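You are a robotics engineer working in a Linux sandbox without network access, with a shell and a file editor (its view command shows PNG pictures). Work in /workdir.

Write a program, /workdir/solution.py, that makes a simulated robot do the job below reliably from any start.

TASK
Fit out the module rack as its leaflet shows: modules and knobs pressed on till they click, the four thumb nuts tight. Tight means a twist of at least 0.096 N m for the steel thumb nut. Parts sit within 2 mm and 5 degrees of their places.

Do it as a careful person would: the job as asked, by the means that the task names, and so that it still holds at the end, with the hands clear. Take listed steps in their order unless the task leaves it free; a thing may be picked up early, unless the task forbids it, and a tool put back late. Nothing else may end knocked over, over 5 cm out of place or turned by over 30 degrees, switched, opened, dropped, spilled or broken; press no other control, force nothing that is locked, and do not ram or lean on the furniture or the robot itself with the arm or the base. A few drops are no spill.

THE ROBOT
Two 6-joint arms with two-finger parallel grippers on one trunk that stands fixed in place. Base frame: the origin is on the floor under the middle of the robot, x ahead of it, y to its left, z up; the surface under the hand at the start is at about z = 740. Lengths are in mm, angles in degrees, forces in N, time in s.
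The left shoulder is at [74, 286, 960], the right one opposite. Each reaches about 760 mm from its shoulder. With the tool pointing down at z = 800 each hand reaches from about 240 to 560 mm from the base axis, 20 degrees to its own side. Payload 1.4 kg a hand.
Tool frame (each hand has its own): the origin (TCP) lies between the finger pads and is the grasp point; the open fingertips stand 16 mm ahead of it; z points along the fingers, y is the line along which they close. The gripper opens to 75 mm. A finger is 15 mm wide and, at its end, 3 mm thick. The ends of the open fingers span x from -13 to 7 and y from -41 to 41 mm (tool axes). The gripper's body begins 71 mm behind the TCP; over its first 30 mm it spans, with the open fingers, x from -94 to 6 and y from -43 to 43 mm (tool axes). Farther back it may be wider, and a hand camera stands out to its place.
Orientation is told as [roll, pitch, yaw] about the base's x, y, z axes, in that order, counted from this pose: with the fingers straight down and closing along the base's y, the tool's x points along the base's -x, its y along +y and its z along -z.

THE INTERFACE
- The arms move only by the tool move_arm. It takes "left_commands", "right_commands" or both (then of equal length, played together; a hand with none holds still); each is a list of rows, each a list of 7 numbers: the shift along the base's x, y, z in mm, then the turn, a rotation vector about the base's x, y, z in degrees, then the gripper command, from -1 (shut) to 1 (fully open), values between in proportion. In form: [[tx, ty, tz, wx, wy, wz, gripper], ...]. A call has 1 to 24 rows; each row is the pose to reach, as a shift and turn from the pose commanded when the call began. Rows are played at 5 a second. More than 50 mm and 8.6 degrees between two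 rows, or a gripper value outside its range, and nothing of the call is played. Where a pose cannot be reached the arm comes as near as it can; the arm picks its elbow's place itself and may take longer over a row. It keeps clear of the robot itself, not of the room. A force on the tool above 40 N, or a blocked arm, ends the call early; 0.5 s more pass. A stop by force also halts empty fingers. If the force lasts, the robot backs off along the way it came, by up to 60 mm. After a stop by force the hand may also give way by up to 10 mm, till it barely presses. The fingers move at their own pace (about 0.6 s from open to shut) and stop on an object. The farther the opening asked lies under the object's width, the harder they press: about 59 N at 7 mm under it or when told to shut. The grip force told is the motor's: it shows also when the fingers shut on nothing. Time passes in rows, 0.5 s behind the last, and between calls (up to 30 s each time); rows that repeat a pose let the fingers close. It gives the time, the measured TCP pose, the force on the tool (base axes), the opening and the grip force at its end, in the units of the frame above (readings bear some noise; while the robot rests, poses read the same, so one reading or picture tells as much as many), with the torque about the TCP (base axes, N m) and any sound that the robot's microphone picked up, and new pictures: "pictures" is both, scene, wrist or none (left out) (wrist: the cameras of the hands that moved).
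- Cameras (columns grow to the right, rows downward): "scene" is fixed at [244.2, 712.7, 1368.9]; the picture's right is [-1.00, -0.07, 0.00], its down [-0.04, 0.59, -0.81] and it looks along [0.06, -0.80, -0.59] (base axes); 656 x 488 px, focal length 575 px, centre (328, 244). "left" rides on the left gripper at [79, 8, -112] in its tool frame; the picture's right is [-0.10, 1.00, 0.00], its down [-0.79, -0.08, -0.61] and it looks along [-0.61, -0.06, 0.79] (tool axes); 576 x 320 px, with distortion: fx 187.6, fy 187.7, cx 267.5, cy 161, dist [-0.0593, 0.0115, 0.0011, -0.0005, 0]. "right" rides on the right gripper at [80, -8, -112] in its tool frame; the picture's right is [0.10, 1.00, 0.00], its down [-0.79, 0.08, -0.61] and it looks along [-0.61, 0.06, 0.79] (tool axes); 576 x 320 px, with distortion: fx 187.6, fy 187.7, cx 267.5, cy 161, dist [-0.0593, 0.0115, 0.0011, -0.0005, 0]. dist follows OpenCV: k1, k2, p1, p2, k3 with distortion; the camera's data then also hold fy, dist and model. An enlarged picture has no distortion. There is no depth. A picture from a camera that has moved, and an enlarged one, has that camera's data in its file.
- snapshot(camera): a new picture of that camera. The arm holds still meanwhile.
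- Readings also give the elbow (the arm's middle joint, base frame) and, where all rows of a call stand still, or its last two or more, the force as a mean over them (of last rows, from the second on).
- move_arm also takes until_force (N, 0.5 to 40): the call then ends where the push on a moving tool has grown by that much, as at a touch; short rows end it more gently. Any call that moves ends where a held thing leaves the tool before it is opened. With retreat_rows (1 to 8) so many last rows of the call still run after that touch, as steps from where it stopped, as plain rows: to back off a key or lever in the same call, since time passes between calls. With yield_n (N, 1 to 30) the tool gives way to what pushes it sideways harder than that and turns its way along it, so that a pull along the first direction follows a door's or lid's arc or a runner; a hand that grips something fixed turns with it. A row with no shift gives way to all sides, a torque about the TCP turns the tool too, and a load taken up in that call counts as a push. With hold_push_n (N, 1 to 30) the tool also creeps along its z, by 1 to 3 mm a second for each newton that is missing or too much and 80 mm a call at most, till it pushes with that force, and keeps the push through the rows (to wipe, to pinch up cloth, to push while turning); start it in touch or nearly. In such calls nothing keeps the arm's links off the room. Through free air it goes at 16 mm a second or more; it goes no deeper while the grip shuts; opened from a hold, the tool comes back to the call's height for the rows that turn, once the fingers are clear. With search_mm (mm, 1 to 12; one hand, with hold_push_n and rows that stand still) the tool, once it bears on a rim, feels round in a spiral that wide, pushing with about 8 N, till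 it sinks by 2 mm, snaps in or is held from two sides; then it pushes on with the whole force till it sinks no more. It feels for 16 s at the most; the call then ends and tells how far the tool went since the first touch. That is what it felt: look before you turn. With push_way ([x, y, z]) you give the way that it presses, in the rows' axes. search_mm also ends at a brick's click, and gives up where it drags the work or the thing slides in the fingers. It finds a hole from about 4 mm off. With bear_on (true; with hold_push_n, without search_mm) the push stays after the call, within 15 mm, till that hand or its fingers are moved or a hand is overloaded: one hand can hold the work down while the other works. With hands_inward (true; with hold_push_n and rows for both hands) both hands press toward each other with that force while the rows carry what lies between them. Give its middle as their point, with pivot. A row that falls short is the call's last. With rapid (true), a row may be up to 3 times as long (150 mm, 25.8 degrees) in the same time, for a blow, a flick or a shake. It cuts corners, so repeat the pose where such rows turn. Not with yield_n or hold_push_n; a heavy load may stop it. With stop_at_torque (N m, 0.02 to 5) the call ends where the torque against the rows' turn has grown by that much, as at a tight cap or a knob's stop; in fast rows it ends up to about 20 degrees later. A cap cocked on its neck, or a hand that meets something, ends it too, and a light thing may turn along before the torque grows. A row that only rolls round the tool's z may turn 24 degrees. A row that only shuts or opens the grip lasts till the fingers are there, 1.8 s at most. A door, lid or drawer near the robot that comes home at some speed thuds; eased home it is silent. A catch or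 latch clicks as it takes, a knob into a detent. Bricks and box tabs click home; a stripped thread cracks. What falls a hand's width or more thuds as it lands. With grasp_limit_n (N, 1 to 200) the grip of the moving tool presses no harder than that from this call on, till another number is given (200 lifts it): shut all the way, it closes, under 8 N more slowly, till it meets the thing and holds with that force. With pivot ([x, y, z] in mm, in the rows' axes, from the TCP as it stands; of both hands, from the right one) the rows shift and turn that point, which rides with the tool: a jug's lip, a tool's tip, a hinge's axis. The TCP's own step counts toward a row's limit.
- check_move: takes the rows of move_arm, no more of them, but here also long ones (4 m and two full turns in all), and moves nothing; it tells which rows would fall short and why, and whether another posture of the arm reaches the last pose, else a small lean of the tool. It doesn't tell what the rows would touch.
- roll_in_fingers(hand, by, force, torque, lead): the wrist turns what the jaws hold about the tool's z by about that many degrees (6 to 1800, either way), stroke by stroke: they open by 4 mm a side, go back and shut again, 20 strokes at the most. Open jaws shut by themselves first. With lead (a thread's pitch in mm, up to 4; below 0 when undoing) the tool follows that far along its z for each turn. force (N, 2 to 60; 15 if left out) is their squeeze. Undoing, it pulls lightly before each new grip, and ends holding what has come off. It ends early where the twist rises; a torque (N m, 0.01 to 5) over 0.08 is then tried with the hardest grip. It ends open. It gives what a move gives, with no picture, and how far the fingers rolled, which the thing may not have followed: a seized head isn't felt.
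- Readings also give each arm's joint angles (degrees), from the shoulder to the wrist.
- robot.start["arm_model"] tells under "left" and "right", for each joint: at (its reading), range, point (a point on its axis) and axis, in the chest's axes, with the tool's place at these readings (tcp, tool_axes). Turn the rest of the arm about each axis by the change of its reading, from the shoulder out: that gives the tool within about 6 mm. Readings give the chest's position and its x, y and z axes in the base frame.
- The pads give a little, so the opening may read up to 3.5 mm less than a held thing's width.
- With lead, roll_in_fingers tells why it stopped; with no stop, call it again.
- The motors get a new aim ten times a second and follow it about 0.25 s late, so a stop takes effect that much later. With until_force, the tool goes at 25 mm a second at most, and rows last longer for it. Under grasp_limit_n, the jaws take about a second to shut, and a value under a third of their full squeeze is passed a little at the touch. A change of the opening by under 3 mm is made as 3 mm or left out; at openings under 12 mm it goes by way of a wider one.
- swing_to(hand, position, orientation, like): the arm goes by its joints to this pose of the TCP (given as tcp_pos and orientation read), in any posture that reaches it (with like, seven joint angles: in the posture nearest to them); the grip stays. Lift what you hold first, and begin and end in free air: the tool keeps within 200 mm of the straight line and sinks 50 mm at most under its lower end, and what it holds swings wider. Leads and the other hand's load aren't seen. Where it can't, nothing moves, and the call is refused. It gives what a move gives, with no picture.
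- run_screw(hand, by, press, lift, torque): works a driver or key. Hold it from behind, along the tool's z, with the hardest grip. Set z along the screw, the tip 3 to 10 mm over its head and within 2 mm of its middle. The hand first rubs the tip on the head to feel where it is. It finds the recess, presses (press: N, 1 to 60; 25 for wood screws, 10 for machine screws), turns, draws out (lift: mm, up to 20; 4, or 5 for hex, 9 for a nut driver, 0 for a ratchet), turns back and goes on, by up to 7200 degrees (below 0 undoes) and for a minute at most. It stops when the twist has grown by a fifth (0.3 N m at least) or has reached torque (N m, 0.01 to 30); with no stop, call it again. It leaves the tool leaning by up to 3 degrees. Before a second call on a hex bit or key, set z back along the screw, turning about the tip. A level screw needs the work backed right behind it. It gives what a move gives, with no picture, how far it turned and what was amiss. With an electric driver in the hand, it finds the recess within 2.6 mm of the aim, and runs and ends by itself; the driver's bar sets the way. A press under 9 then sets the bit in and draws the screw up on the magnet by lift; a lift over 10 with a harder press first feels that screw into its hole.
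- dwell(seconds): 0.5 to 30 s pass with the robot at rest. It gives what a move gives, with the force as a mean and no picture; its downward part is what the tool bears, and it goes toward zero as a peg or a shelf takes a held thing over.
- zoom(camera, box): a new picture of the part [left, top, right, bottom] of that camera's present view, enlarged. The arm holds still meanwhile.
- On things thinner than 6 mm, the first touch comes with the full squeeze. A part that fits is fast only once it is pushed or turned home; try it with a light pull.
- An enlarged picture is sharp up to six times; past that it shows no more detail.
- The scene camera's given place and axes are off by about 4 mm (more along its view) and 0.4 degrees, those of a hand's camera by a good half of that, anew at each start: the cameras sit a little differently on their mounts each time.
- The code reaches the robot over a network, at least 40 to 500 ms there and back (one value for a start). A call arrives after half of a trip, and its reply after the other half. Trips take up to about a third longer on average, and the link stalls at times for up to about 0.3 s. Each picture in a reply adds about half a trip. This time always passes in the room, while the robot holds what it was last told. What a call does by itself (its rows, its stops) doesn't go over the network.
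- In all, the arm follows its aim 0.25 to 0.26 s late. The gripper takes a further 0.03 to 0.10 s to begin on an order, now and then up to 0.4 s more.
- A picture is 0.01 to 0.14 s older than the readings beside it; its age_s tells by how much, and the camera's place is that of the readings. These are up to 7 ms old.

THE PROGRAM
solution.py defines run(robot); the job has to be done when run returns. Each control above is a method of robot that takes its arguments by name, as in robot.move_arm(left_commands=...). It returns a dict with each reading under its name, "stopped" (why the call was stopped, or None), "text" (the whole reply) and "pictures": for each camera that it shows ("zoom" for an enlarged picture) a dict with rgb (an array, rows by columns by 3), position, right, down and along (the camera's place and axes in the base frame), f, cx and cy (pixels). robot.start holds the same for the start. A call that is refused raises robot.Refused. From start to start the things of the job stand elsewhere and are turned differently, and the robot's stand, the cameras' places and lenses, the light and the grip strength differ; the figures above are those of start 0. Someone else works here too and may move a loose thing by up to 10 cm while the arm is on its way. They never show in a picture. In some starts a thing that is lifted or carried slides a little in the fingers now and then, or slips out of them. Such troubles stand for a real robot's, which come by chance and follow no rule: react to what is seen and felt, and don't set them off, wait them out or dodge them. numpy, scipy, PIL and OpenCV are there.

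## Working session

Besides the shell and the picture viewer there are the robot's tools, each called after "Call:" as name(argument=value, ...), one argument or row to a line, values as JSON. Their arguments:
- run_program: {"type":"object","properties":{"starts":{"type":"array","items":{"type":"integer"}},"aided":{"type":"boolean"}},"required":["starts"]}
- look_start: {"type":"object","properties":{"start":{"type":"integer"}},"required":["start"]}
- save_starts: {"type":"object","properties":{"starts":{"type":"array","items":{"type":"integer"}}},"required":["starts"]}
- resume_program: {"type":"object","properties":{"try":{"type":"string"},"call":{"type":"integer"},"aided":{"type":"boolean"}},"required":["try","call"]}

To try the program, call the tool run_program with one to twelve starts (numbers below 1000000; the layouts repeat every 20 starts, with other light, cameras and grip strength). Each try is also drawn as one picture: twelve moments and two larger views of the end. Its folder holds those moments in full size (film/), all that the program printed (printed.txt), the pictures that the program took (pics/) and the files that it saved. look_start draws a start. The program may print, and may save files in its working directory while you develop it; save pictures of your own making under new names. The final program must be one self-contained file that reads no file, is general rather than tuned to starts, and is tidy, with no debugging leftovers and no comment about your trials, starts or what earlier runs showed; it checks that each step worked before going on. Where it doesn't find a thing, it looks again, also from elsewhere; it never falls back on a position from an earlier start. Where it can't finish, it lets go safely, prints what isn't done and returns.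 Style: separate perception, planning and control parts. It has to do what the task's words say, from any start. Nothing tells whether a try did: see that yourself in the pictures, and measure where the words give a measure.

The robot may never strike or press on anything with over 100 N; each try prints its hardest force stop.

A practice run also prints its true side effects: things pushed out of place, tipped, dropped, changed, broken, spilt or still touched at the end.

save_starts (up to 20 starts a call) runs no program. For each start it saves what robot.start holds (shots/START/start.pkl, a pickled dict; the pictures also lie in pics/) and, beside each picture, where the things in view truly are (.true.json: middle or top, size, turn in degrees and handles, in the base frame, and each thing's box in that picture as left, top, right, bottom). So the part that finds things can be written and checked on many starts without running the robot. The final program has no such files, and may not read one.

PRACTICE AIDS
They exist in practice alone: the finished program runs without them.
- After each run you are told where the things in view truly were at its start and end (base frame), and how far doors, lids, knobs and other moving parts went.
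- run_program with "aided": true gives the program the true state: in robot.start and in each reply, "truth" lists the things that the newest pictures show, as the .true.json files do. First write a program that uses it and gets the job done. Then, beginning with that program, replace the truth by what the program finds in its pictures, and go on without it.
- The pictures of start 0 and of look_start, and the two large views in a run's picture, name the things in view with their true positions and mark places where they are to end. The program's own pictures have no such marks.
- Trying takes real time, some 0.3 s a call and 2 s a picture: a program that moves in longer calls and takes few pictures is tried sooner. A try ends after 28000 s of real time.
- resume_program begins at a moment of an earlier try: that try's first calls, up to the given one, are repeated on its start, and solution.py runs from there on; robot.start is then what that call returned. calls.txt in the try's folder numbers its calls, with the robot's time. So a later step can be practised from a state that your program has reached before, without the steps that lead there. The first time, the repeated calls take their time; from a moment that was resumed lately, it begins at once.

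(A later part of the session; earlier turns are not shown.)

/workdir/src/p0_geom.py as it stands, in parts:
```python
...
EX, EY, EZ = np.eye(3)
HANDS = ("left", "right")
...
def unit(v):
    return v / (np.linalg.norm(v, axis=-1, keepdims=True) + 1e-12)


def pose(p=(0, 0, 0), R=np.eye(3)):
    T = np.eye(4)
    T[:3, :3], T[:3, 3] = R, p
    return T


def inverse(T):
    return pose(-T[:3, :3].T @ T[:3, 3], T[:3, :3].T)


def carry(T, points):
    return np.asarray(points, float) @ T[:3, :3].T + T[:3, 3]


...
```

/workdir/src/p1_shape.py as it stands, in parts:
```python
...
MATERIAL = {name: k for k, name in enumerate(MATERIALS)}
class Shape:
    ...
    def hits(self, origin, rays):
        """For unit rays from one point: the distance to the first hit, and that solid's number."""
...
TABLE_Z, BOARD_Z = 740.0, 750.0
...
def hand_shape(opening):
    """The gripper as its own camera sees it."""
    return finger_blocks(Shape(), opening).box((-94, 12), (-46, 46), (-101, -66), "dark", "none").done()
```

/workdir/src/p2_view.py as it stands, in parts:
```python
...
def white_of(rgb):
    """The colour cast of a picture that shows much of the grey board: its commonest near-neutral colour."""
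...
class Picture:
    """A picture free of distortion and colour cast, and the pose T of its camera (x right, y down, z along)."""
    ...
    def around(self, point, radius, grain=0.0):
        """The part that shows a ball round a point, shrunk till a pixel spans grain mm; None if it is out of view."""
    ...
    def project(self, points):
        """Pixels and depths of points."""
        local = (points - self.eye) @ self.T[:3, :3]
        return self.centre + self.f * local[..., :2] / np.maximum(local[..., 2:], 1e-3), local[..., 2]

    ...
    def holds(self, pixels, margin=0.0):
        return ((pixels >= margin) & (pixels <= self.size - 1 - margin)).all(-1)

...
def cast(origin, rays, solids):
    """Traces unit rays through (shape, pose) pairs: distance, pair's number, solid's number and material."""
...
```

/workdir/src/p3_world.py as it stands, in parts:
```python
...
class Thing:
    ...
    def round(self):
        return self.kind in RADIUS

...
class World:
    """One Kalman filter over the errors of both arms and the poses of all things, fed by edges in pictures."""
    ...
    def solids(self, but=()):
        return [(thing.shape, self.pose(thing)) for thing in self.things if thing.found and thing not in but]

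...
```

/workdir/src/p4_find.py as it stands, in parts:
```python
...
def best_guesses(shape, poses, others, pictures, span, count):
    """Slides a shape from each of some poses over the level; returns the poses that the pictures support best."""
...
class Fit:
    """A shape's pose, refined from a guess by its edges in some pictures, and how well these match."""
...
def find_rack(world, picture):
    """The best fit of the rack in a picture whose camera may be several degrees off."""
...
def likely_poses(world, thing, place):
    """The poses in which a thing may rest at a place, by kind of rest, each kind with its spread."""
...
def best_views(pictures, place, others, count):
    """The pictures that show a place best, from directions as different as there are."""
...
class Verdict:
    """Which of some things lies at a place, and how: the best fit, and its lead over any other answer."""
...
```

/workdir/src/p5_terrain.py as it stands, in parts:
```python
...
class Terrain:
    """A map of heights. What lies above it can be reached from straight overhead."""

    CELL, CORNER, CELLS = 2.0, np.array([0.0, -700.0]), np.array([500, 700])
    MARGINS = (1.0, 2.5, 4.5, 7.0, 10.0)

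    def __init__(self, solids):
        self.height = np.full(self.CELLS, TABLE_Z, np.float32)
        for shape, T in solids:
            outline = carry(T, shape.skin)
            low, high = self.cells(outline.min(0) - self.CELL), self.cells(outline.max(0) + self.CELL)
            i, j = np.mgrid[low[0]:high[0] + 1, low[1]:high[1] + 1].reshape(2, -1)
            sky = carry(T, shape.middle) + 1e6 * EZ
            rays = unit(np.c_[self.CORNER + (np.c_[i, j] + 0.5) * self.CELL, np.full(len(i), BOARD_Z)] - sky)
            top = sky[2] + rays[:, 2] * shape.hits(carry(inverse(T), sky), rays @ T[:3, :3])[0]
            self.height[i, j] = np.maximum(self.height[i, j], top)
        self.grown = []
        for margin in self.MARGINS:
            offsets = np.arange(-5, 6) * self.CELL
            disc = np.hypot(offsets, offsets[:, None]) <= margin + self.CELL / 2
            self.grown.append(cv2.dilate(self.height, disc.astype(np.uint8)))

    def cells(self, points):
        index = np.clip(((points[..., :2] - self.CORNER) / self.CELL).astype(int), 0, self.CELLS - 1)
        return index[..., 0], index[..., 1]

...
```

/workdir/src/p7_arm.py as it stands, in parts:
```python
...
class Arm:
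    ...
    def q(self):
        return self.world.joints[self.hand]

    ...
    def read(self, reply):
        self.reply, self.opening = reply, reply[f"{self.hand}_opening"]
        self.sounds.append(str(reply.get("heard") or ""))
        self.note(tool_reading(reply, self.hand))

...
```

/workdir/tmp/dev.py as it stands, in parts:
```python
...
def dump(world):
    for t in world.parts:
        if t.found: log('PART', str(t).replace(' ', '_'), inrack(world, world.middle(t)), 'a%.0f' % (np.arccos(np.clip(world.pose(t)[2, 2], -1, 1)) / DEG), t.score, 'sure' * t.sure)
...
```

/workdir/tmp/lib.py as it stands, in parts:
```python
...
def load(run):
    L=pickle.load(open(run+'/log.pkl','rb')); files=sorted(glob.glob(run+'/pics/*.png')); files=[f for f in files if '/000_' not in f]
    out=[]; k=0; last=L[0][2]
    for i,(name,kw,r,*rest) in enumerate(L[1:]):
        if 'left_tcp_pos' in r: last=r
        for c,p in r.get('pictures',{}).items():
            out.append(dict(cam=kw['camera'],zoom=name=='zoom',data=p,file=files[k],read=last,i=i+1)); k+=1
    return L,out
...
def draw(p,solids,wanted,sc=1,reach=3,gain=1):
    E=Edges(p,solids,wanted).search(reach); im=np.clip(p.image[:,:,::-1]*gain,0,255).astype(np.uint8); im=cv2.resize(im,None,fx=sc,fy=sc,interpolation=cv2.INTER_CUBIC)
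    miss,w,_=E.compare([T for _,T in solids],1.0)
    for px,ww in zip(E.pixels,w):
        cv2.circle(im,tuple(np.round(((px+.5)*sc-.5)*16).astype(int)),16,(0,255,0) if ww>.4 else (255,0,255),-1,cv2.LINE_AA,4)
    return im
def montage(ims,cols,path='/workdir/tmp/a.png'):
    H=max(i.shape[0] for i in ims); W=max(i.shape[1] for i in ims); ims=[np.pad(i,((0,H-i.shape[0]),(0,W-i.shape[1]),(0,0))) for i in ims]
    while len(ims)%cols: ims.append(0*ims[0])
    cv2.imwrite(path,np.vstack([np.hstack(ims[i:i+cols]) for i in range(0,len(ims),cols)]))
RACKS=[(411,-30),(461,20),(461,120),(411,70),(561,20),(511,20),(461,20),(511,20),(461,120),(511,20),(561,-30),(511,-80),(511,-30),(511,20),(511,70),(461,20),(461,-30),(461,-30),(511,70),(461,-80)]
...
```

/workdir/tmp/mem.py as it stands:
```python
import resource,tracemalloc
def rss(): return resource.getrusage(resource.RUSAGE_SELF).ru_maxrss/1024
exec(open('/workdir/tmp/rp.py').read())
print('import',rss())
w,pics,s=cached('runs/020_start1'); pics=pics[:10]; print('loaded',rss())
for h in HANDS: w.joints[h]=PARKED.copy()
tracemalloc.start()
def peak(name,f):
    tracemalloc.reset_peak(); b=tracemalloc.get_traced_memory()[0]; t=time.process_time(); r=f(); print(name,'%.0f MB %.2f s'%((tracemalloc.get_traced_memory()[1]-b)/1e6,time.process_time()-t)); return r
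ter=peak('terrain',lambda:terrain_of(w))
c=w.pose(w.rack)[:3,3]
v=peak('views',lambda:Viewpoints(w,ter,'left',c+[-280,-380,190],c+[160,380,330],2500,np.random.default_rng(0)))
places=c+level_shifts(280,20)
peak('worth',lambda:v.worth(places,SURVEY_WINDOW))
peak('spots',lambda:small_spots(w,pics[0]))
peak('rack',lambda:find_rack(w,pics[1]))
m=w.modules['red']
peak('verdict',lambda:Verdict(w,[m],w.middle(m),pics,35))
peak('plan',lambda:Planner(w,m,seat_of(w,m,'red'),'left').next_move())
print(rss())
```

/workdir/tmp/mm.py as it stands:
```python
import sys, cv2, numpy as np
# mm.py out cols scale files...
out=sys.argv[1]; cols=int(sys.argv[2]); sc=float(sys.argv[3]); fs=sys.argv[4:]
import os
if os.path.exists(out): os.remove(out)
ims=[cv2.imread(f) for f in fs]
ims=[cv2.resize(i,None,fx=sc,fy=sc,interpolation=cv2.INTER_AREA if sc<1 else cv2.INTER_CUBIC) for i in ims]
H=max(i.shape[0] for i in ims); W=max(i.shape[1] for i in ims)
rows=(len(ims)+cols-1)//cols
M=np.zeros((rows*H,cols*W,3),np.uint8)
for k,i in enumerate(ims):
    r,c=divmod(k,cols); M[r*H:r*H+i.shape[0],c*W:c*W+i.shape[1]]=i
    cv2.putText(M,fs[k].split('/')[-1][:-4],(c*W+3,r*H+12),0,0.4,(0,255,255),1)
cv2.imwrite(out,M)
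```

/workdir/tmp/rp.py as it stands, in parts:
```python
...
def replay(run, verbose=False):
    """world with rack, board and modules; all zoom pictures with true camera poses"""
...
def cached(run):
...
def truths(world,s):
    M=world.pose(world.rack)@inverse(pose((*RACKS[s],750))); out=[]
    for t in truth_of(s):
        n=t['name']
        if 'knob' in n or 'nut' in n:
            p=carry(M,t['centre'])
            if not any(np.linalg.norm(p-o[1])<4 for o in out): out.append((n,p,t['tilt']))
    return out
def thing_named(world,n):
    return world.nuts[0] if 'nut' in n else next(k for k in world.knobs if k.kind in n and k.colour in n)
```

```bash
cd /workdir && export OPENBLAS_NUM_THREADS=1; python3 - <<'EOF'
f='src/p5_terrain.py'; s=open(f).read()
old=s[s.index("    def __init__(self, solids):\n        self.height"):s.index("        self.grown = []")]
new='''    reliefs = {}            # for each shape: the pose at which it was last mapped, the cells, and its heights there

    def __init__(self, solids):
        self.height = np.full(self.CELLS, TABLE_Z, np.float32)
        for shape, T in solids:
            cells, heights = self.relief(shape, T)
            self.height[cells] = np.maximum(self.height[cells], heights)
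'''
s=s.replace(old,new).replace('''    MARGINS = (1.0, 2.5, 4.5, 7.0, 10.0)

    reliefs''','''    MARGINS = (1.0, 2.5, 4.5, 7.0, 10.0)
    reliefs''')
s=s.replace('''    def cells(self, points):
        index''','''    def relief(self, shape, T):
        outline, known = carry(T, shape.skin), self.reliefs.get(shape)
        if known is None or np.abs(carry(known[0], shape.skin) - outline).max() > 0.2 + shape.radius / 250:
            low, high = self.cells(outline.min(0) - self.CELL), self.cells(outline.max(0) + self.CELL)
            cells, sky = np.s_[low[0]:high[0] + 1, low[1]:high[1] + 1], carry(T, shape.middle) + 1e6 * EZ
            ground = self.CORNER + (np.mgrid[cells].reshape(2, -1).T + 0.5) * self.CELL
            rays = unit(np.c_[ground, np.full(len(ground), BOARD_Z)] - sky)
            heights = [sky[2] + some[:, 2] * shape.hits(carry(inverse(T), sky), some @ T[:3, :3])[0]
                       for some in np.array_split(rays, 1 + len(rays) // 5000)]
            known = self.reliefs[shape] = T, cells, np.concatenate(heights).reshape(self.height[cells].shape)
        return known[1:]

    def cells(self, points):
        index''')
open(f,'w').write(s)
EOF
sleep 45; sed -i "s/^ter=peak('terrain',lambda:terrain_of(w))/ter=peak('terrain',lambda:terrain_of(w)); ter=peak('terrain',lambda:terrain_of(w))/" tmp/mem.py; python3 tmp/mem.py; cat tmp/mk1.txt tmp/mk2.txt
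```

```text
import 84.4140625
loaded 176.671875
terrain 30 MB 0.41 s
terrain 8 MB 0.01 s
views 14 MB 0.02 s
worth 46 MB 0.07 s
spots 28 MB 0.41 s
rack 12 MB 2.78 s
verdict 5 MB 3.84 s
plan 35 MB 0.20 s
176.671875
runs/021_start40 33 12 [True, True, True, True] 23.6
runs/021_start42 29 10 [True, True, True, True] 24.2
runs/021_start43 33 12 [False, True, False, True] 24.1
runs/021_start44 33 12 [True, True, True, True] 24.2
runs/021_start45 33 12 [True, True, True, True] 23.8
runs/021_start50 33 12 [True, True, True, True] 23.6
runs/021_start53 33 12 [True, True, True, True] 23.6
runs/021_start54 31 11 [True, True, True, True] 23.9
runs/021_start59 33 12 [True, True, True, True] 24.2
```

```bash
cd /workdir && head -48 runs/021_start43/trace.txt | cut -c1-130; python3 tmp/mm.py tmp/a.png 3 0.9 $(ls runs/021_start43/o00[345]*.jpg | head -15)
```

```text
[9]   see l f188 cam [ 4.  -0.7 -1.7  0.3 -1.2 -0. ] r0.71
[10]   see l f349 cam [-2.8  9.9 -1.9 -0.3 -0.7 -0.1] r0.73 b0.61
[12]   see l f188 cam [-0.6 -7.  -2.3  1.   0.3 -0.9] r0.33 b0.73
[13]   see l f346 cam [ 1.1  0.2  0.  -0.1  0.2 -0.3] r0.21 b0.77
[16]   see l f188 cam [-4.4  7.8  3.9 -0.1  1.3 -0.1] r0.65 b0.63
[17]   see l f346 cam [-1.9 -3.   3.1  0.5  0.   0.3] r0.60 b0.44
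[20]   see l f188 cam [-0.7 -3.2 -0.7  0.1 -0.1  0.2] r0.33 b0.76
[21]   see l f346 cam [-0.1 -0.8 -0.3  0.1  0.   0.1] r0.25 b0.72
[26]   see r f188 cam [ -9.2   4.5 -12.1   1.   -2.7   0.3] r0.64 b0.67
[27]   see r f345 cam [ 4.7  1.9  1.2 -0.   0.1  0.5] r0.61 b0.68
[29]   see r f188 cam [14.8  4.2  1.4 -0.8  1.3 -0.5] r0.62 b0.72
[30]   see r f346 cam [ 0.1  0.2  0.  -0.   0.   0. ] r0.63
[32]   see r f188 cam [-0.5 -1.  -0.1  0.  -0.2 -0.1] r0.64 b0.69
[33]   see r f346 cam [ 0.8  0.5 -0.2  0.1  0.1  0.1] r0.67 b0.71
[35]   see r f188 cam [-0.4 -1.5 -1.3  0.2  0.2  0.1] r0.63 b0.56
[36]   see r f346 cam [ 0.5 -0.1  0.6 -0.   0.1  0. ] r0.78 b0.62
[36] prepared 80.80 29.35
[38]   see r f350 cam [-1.2 -0.5  1.   0.1 -0.1  0.1] r0.67 b0.82
[38]   verdict [   7. -275.   30.] 35 n1 red module a0 0.35 0.00 cpu 0.66
[40]   see r f350 cam [-2.1 -1.5 -0.9 -0.1  0.  -0.2] r0.70 b0.65
[40]   verdict [   7. -276.   30.] 35 n1 red module a0 0.35 0.00 cpu 0.67
[40]   verdict [ 14. 172.  30.] 35 n1 blue module a0 0.69 0.29 cpu 1.08
[40]   verdict [-97. 230.  30.] 35 n1 green module a88 0.64 0.08 cpu 0.88
[42]   see r f350 cam [ 0.   0.3  0.5  0.   0.1 -0.1] r0.65 b0.48
[42]   verdict [   7. -276.   30.] 35 n2 red module a1 0.21 0.04 cpu 1.23
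[42]   verdict [  38. -277.   30.] 35 n1 red module a88 0.37 0.11 cpu 0.75
[44]   see r f350 cam [ 0.5 -0.3  0.2 -0.1  0.1 -0.1] r0.73 b0.83
[44]   verdict [   7. -276.   30.] 35 n2 red module a1 0.21 0.04 cpu 1.31
[44]   verdict [  38. -277.   30.] 35 n1 red module a88 0.37 0.11 cpu 0.73
[47]   see l f350 cam [-0.  0.  0.  0.  0. -0.] b0.13 bm0.00 gm0.15
[47]   verdict [   7. -276.   30.] 35 n2 red module a1 0.21 0.04 cpu 1.33
[47]   verdict [  38. -277.   30.] 35 n1 red module a88 0.37 0.11 cpu 0.72
[49]   see l f350 cam [ 0.1  0.1  0.  -0.   0.  -0. ] b0.03
[49]   verdict [   7. -276.   30.] 35 n2 red module a1 0.21 0.04 cpu 1.20
[49]   verdict [  38. -277.   30.] 35 n1 red module a88 0.37 0.11 cpu 0.74
[51]   see l f350 cam [ 1.7 -0.5  1.6  0.1 -0.8 -0.1] r0.32 b0.44 bm0.11
[51]   verdict [   7. -276.   30.] 35 n2 red module a1 0.21 0.04 cpu 1.28
[51]   verdict [  38. -277.   30.] 35 n1 red module a88 0.37 0.11 cpu 0.76
[53]   see l f350 cam [ 0.2 -0.8  1.   0.2  0.2  0.4] r0.18 b0.80 bm0.54
[53]   verdict [   7. -276.   30.] 35 n2 red module a1 0.21 0.04 cpu 1.25
[53]   verdict [  38. -277.   30.] 35 n1 red module a88 0.37 0.11 cpu 0.72
[56]   see l f350 cam [ 0.1 -0.   0.   0.   0.  -0. ] r0.29 b0.00
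[56]   verdict [   7. -276.   30.] 35 n2 red module a1 0.21 0.04 cpu 1.33
[56]   verdict [  38. -277.   30.] 35 n1 red module a88 0.37 0.11 cpu 0.75
[56] searched 175.50 87.37
[56] PART blue_module [  9.5 170.1  36.4] a0 0.69 
[56] PART green_module [-107.9  254.6   18.9] a88 0.64 
[56] layout (np.float64(4.555108773880322), 3)
```

View /workdir/tmp/a.png

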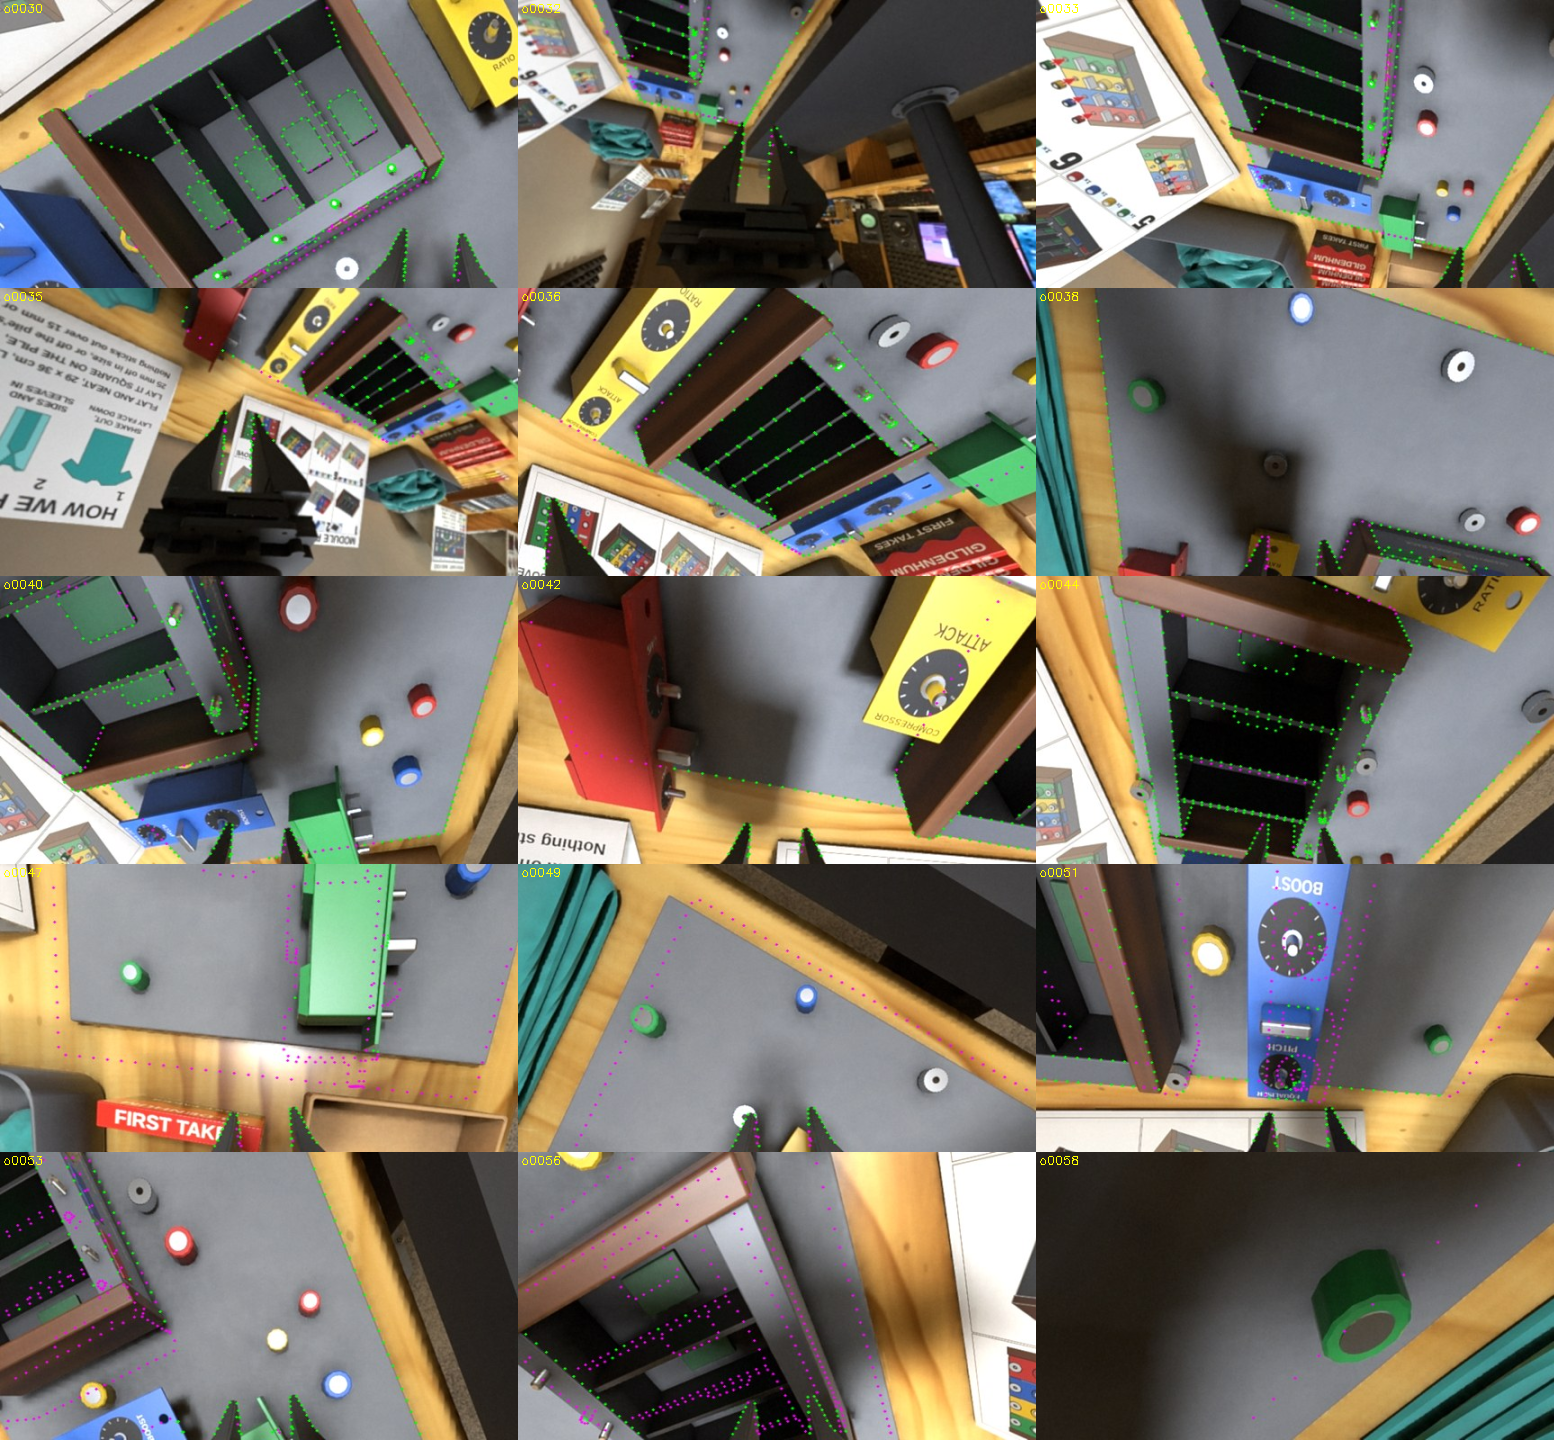

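```bash
cd /workdir && export OPENBLAS_NUM_THREADS=1; python3 tmp/mm.py tmp/a.png 2 1.3 $(ls runs/021_start43/pics/*left.png | head -5) runs/021_start43/o0012.jpg
```

```text
(no output)
```

View /workdir/tmp/a.png

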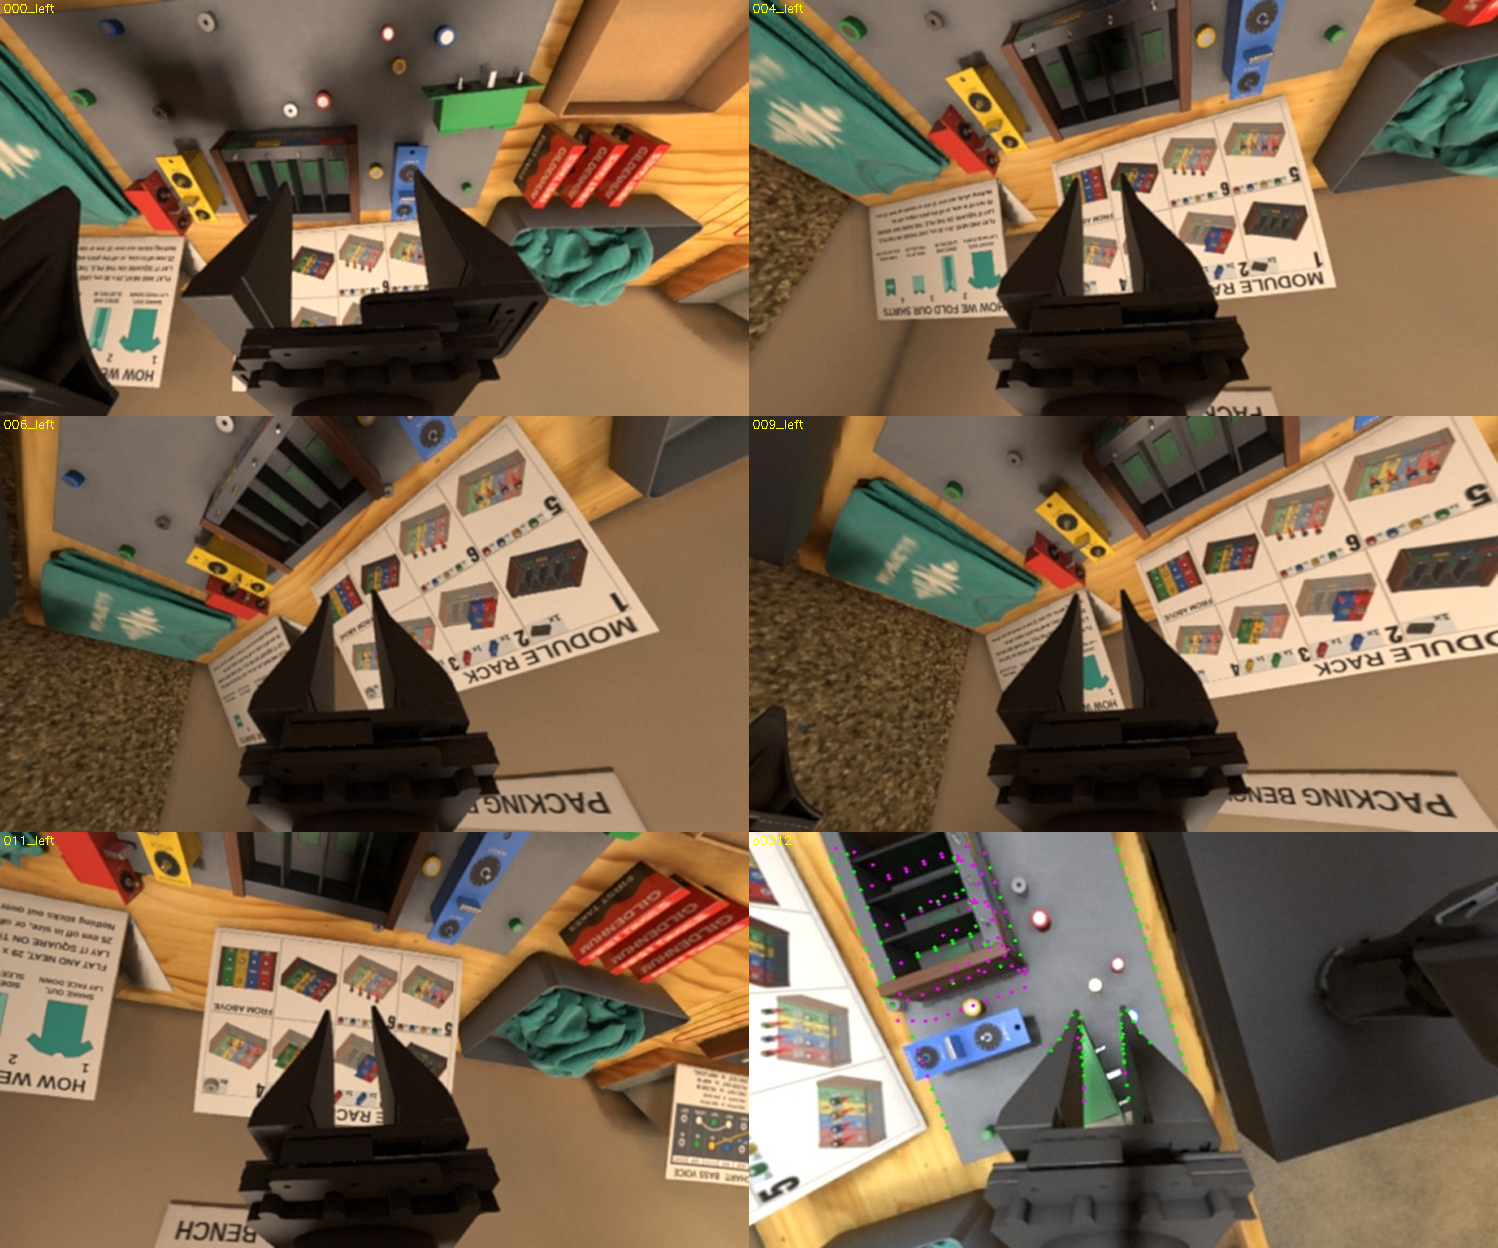

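```bash
cd /workdir && export OPENBLAS_NUM_THREADS=1; cat > tmp/d2.py <<'EOF'
exec(open('/workdir/tmp/rp.py').read())
for s in range(20):
    st=pickle.load(open(f'shots/{s}/start.pkl','rb')); d=st['pictures']['scene']
    w=World({}); p=Picture(d,white_of(d['rgb'])); p.hand=(hand_shape(20),pose((0,0,-500))); t=time.time()
    f=find_rack(w,p); print(s,'%.2f'%f.score,(f.T[:3,3]-[*RACKS[s],750]).round(),'%.1f'%(time.time()-t),end=' | ')
EOF
cat > tmp/d3.py <<'EOF'
exec(open('/workdir/tmp/rp.py').read())
for run in sorted(glob.glob('runs/02[01]*/replay.pkl')):
    w,pics,s=cached(run[:-11]); out={h:[] for h in HANDS}
    for p in pics[:12]:
        px=np.stack(np.meshgrid(np.arange(5,570,12),np.arange(5,315,12)),-1).reshape(-1,2)
        _,o,_,m=cast(p.eye,p.rays(px),[(w.board.shape,w.pose(w.board)),p.hand,*w.solids([w.board])])
        c=cv2.blur(p.image,(5,5))[px[:,1],px[:,0]][(o==0)&(m==MATERIAL['grey'])]; out[p.cam].append(c)
    print(run[5:16],end=' ')
    for h in HANDS:
        c=np.vstack(out[h]+[np.zeros((0,3))]); v=c.mean(1)
        for sel in (v>70,(v<50)&(v>15)):
            if sel.sum()>20: print(h[0],np.median(c[sel]/v[sel,None],0),end=' ')
    print()
EOF
python3 tmp/d2.py & python3 tmp/d3.py > tmp/o.txt; wait; echo; cat tmp/o.txt
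```

```text
0 0.68 [4. 0. 2.] 1.7 | 1 0.74 [-7.  7.  1.] 1.7 | 2 0.72 [-4. -5. -3.] 1.7 | 3 0.56 [ -2.  -0. -11.] 2.0 | 4 0.75 [-3. -3. -6.] 1.8 | 5 0.74 [-8. 13.  4.] 1.8 | 6 0.45 [  9.   2. -25.] 2.0 | 7 0.67 [-5. -9.  3.] 1.8 | 8 0.46 [-10.  -6.  13.] 1.9 | 9 0.71 [-6. -0.  6.] 1.9 | 10 0.61 [-4. 13.  9.] 2.0 | 11 0.74 [-8.  3. -9.] 1.8 | 12 0.44 [-4. -5. 10.] 2.0 | 13 0.70 [-9. 18. -1.] 1.9 | 14 0.75 [ 2. -0. -0.] 1.9 | 15 0.68 [-7.  0. -0.] 1.9 | 16 0.49 [ 1.  0. -1.] 1.9 | 17 0.68 [-4. 18. -2.] 1.9 | 18 0.67 [ 3. -1. -9.] 1.8 | 19 0.71 [-0. -8.  1.] 1.8 | 
020_start1/ l [1. 1. 1.] l [1.11 1.01 0.89] r [1. 1. 1.] r [1.08 1.   0.92] 
020_start7/ l [1. 1. 1.] l [1.03 1.   0.97] r [0.99 1.   1.01] r [1.07 1.   0.92] 
021_start40 r [0.97 0.99 1.04] r [1.08 1.01 0.9 ] 
021_start42 l [0.99 1.   1.01] l [1.1  1.01 0.87] r [0.98 1.   1.02] r [1.06 1.   0.94] 
021_start43 l [0.98 1.   1.02] l [1.16 1.02 0.81] r [0.96 0.99 1.05] r [1.14 1.   0.85] 
021_start44 l [1.   1.   1.01] l [1.02 1.   0.98] r [0.98 1.   1.02] r [1.14 1.01 0.85] 
021_start45 l [1. 1. 1.] l [1.07 1.   0.92] r [0.98 1.   1.02] r [1.13 1.02 0.84] 
021_start50 l [1. 1. 1.] l [1.16 1.   0.83] r [0.98 1.   1.02] r [1.2  1.01 0.79] 
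021_start53 l [1. 1. 1.] l [1.12 1.01 0.88] r [0.99 1.   1.01] r [1.14 1.01 0.84] 
021_start54 l [1. 1. 1.] l [1.19 1.03 0.78] r [0.96 0.99 1.05] r [1.06 1.01 0.93] 
021_start59 l [1. 1. 1.] l [1.06 1.02 0.9 ] r [1. 1. 1.] r [1.09 1.01 0.88] 
```

```bash
cd /workdir && export OPENBLAS_NUM_THREADS=1; cat > tmp/d4.py <<'EOF'
exec(open('/workdir/tmp/rp.py').read())
if len(sys.argv)>2: exec(open(sys.argv[2]).read())
from multiprocessing import Pool
def one(run):
    w,pics,s=cached(run); rows=[]; rng=np.random.default_rng(0)
    for n,p,tilt in truths(w,s):
        t=thing_named(w,n); rivals=[k for k in w.knobs if k.colour==t.colour] or [t]
        vis=[q for q in pics if best_views([q],p,w.solids(),1) and not(s==3 and q.cam=='left') and q.holds(q.project(p)[0],14*q.f/np.linalg.norm(p-q.eye))]
        close=sorted([q for q in vis if q.f>500],key=lambda q:np.linalg.norm(q.project(p)[0]-q.size/2))[:2]
        for qs in [[q] for q in vis if q.f<500][:3]+[[q] for q in close]+([close] if len(close)>1 else []):
            v=Verdict(w,rivals,p+[*rng.normal(0,2,2),0],qs,6 if qs[0].f<500 else 10)
            if not v.score: continue
            a=np.degrees(np.arccos(np.clip(v.fit.T[2,2],-1,1))); d=np.linalg.norm((carry(v.fit.T,v.thing.shape.middle)-p))
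            rows.append(dict(run=run,n=n,p=p,tilt=tilt,calls=[q.call for q in qs],mode='survey' if qs[0].f<500 else 'close%d'%len(qs),score=v.score,lead=v.lead,a=a,d=d,kind=v.thing.kind,T=v.fit.T,ok=v.thing is t and abs(a-tilt)<15 and d<6))
    return rows
runs=[f[:-11] for f in sorted(glob.glob('runs/02[01]*/replay.pkl'))]
with Pool(2) as P: rows=sum(P.map(one,runs,1),[])
pickle.dump(rows,open(sys.argv[1],'wb'))
for mode in('survey','close1','close2'):
    for k in ('nut','red','blue','yellow','green'):
        R=[r for r in rows if r['mode']==mode and k in r['n']]; sc=np.array([r['score'] for r in R]); ok=np.array([r['ok'] for r in R]); ld=np.array([r['lead'] for r in R])
        print(mode,k,len(R),'ok %.2f'%ok.mean(),'score',np.percentile(sc,[3,10,50]),'lead ok',np.percentile(ld[ok],[10,50]),'wrong',np.sort(ld[~ok])[::-1][:4])
EOF
time python3 tmp/d4.py tmp/v0.pkl
```

```text
survey nut 96 ok 0.96 score [0.58 0.62 0.69] lead ok [0.03 0.07] wrong [0.07 0.01 0.   0.  ]
survey red 46 ok 0.98 score [0.28 0.56 0.72] lead ok [0.07 0.13] wrong [0.03]
survey blue 45 ok 0.96 score [0.35 0.4  0.69] lead ok [0.02 0.12] wrong [0.19 0.02]
survey yellow 54 ok 0.96 score [0.28 0.51 0.68] lead ok [0.07 0.12] wrong [0.02 0.  ]
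survey green 42 ok 0.88 score [0.28 0.49 0.67] lead ok [0.04 0.1 ] wrong [0.04 0.02 0.02 0.02]
close1 nut 83 ok 0.92 score [0.26 0.55 0.65] lead ok [0.08 0.12] wrong [0.05 0.05 0.03 0.01]
close1 red 40 ok 0.88 score [0.45 0.57 0.67] lead ok [0.07 0.12] wrong [0.14 0.09 0.08 0.05]
close1 blue 37 ok 0.89 score [0.49 0.51 0.65] lead ok [0.06 0.12] wrong [0.12 0.11 0.04 0.01]
close1 yellow 38 ok 0.92 score [0.35 0.43 0.64] lead ok [0.06 0.13] wrong [0.03 0.01 0.  ]
close1 green 37 ok 0.84 score [0.31 0.41 0.64] lead ok [0.05 0.12] wrong [0.12 0.04 0.03 0.02]
close2 nut 41 ok 1.00 score [0.41 0.54 0.68] lead ok [0.12 0.19] wrong []
close2 red 20 ok 0.90 score [0.58 0.58 0.69] lead ok [0.07 0.12] wrong [0.06 0.03]
close2 blue 17 ok 0.88 score [0.46 0.49 0.68] lead ok [0.08 0.13] wrong [0.2  0.04]
close2 yellow 19 ok 0.84 score [0.38 0.49 0.63] lead ok [0.09 0.14] wrong [0.16 0.13 0.04]
close2 green 18 ok 0.89 score [0.48 0.51 0.64] lead ok [0.04 0.14] wrong [0.25 0.21]
real	1m23.129s
user	2m37.511s
sys	0m0.455s
```

```bash
cd /workdir && export OPENBLAS_NUM_THREADS=1; cat > tmp/d5.py <<'EOF'
exec(open('/workdir/tmp/rp.py').read())
rows=[r for r in pickle.load(open(sys.argv[1],'rb')) if eval(sys.argv[2])]; ims=[]; C={}
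for r in rows:
    if r['run'] not in C: C={r['run']:cached(r['run'])}
    w,pics,s=C[r['run']]; t=thing_named(w,r['n'].replace('large',r['kind']).replace('small',r['kind']))
    for q in pics:
        if q.call in r['calls']:
            part=q.around(r['p'],18); g=min(3,200/np.percentile(part.image,97)); im=draw(part,[(t.shape,r['T'])],[0],sc=220/max(part.size),gain=g)
            cv2.putText(im,'%s %s c%d t%d'%(r['run'][14:],r['n'][:9],q.call,r['tilt']),(2,12),0,.42,(255,255,255)); cv2.putText(im,'%s a%d d%.0f %.2f %.2f'%(r['kind'],r['a'],r['d'],r['score'],r['lead']),(2,26),0,.42,(255,255,255)); ims.append(im)
print(len(ims)); montage(ims[:48],8)
EOF
python3 tmp/d5.py tmp/v0.pkl "r['mode']=='close2' and (not r['ok'] or r['score']<.53)"
```

```text
40
```

View /workdir/tmp/a.png

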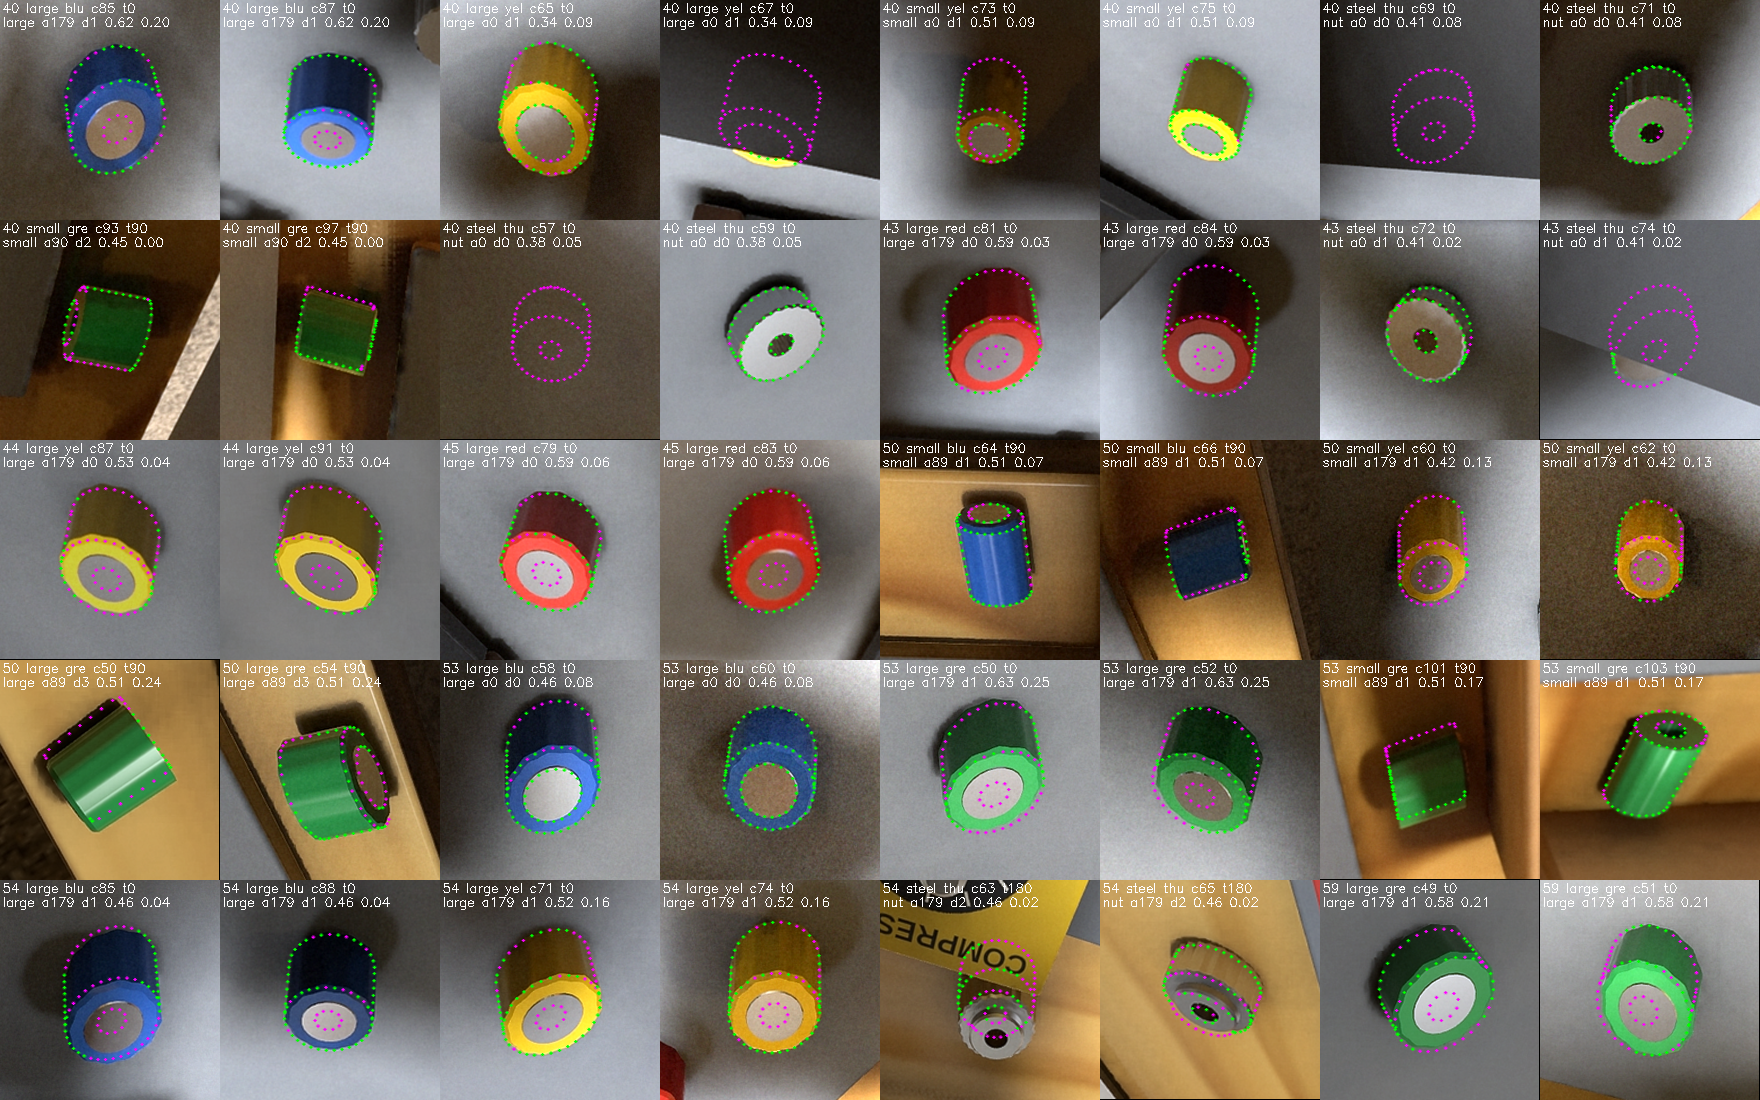

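```bash
cd /workdir && export OPENBLAS_NUM_THREADS=1; cat > tmp/d6.py <<'EOF'
exec(open('/workdir/tmp/rp.py').read())
rows=[r for r in pickle.load(open('tmp/v0.pkl','rb')) if r['mode']=='close2' and not r['ok']]; ims=[]; C={}
for r in rows[:8]:
    if r['run'] not in C: C={r['run']:cached(r['run'])}
    w,pics,s=C[r['run']]; t=thing_named(w,r['n']); qs=[q for q in pics if q.call in r['calls']]
    poses,prior=likely_poses(w,t,r['p'])[0]
    g=best_guesses(t.shape,poses,w.solids(),qs,10,1)[0]; f=Fit(t.shape,g,prior,w.solids(),qs)
    print(r['n'],(g[:3,3]-r['p']).round(1),(f.T[:3,3]-r['p']).round(1),'%.2f'%f.score,['%.2f'%Fit(t.shape,g,prior,w.solids(),[q]).score for q in qs])
    for q in qs:
        part=q.around(r['p'],18); gg=min(3,200/np.percentile(part.image,97)); ims.append(draw(part,[(t.shape,f.T)],[0],sc=330/max(part.size),gain=gg))
montage(ims,4)
EOF
python3 tmp/d6.py
```

```text
large blue knob [-0.   0.  -8.2] [-0.   0.  -8.2] 0.71 ['0.69', '0.70']
large red knob [-0.   0.  -8.1] [-0.  -0.2 -8. ] 0.42 ['0.71', '0.71']
large yellow knob [-0.   0.  -8.2] [-0.  -0.  -8.2] 0.60 ['0.56', '0.65']
large red knob [-0.   0.  -8.2] [-0.1  0.1 -8.2] 0.44 ['0.73', '0.64']
small yellow knob [-0.1  0.  -8.1] [-0.2 -0.2 -8.1] 0.54 ['0.57', '0.49']
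large green knob [-0.   0.  -8.3] [-0.3 -0.4 -8.3] 0.74 ['0.65', '0.74']
large blue knob [ 1.1  0.  -8.1] [ 0.7  0.2 -8. ] 0.74 ['0.63', '0.75']
large yellow knob [-0.  -1.2 -8.1] [-0.2 -0.8 -8.1] 0.43 ['0.59', '0.58']
```

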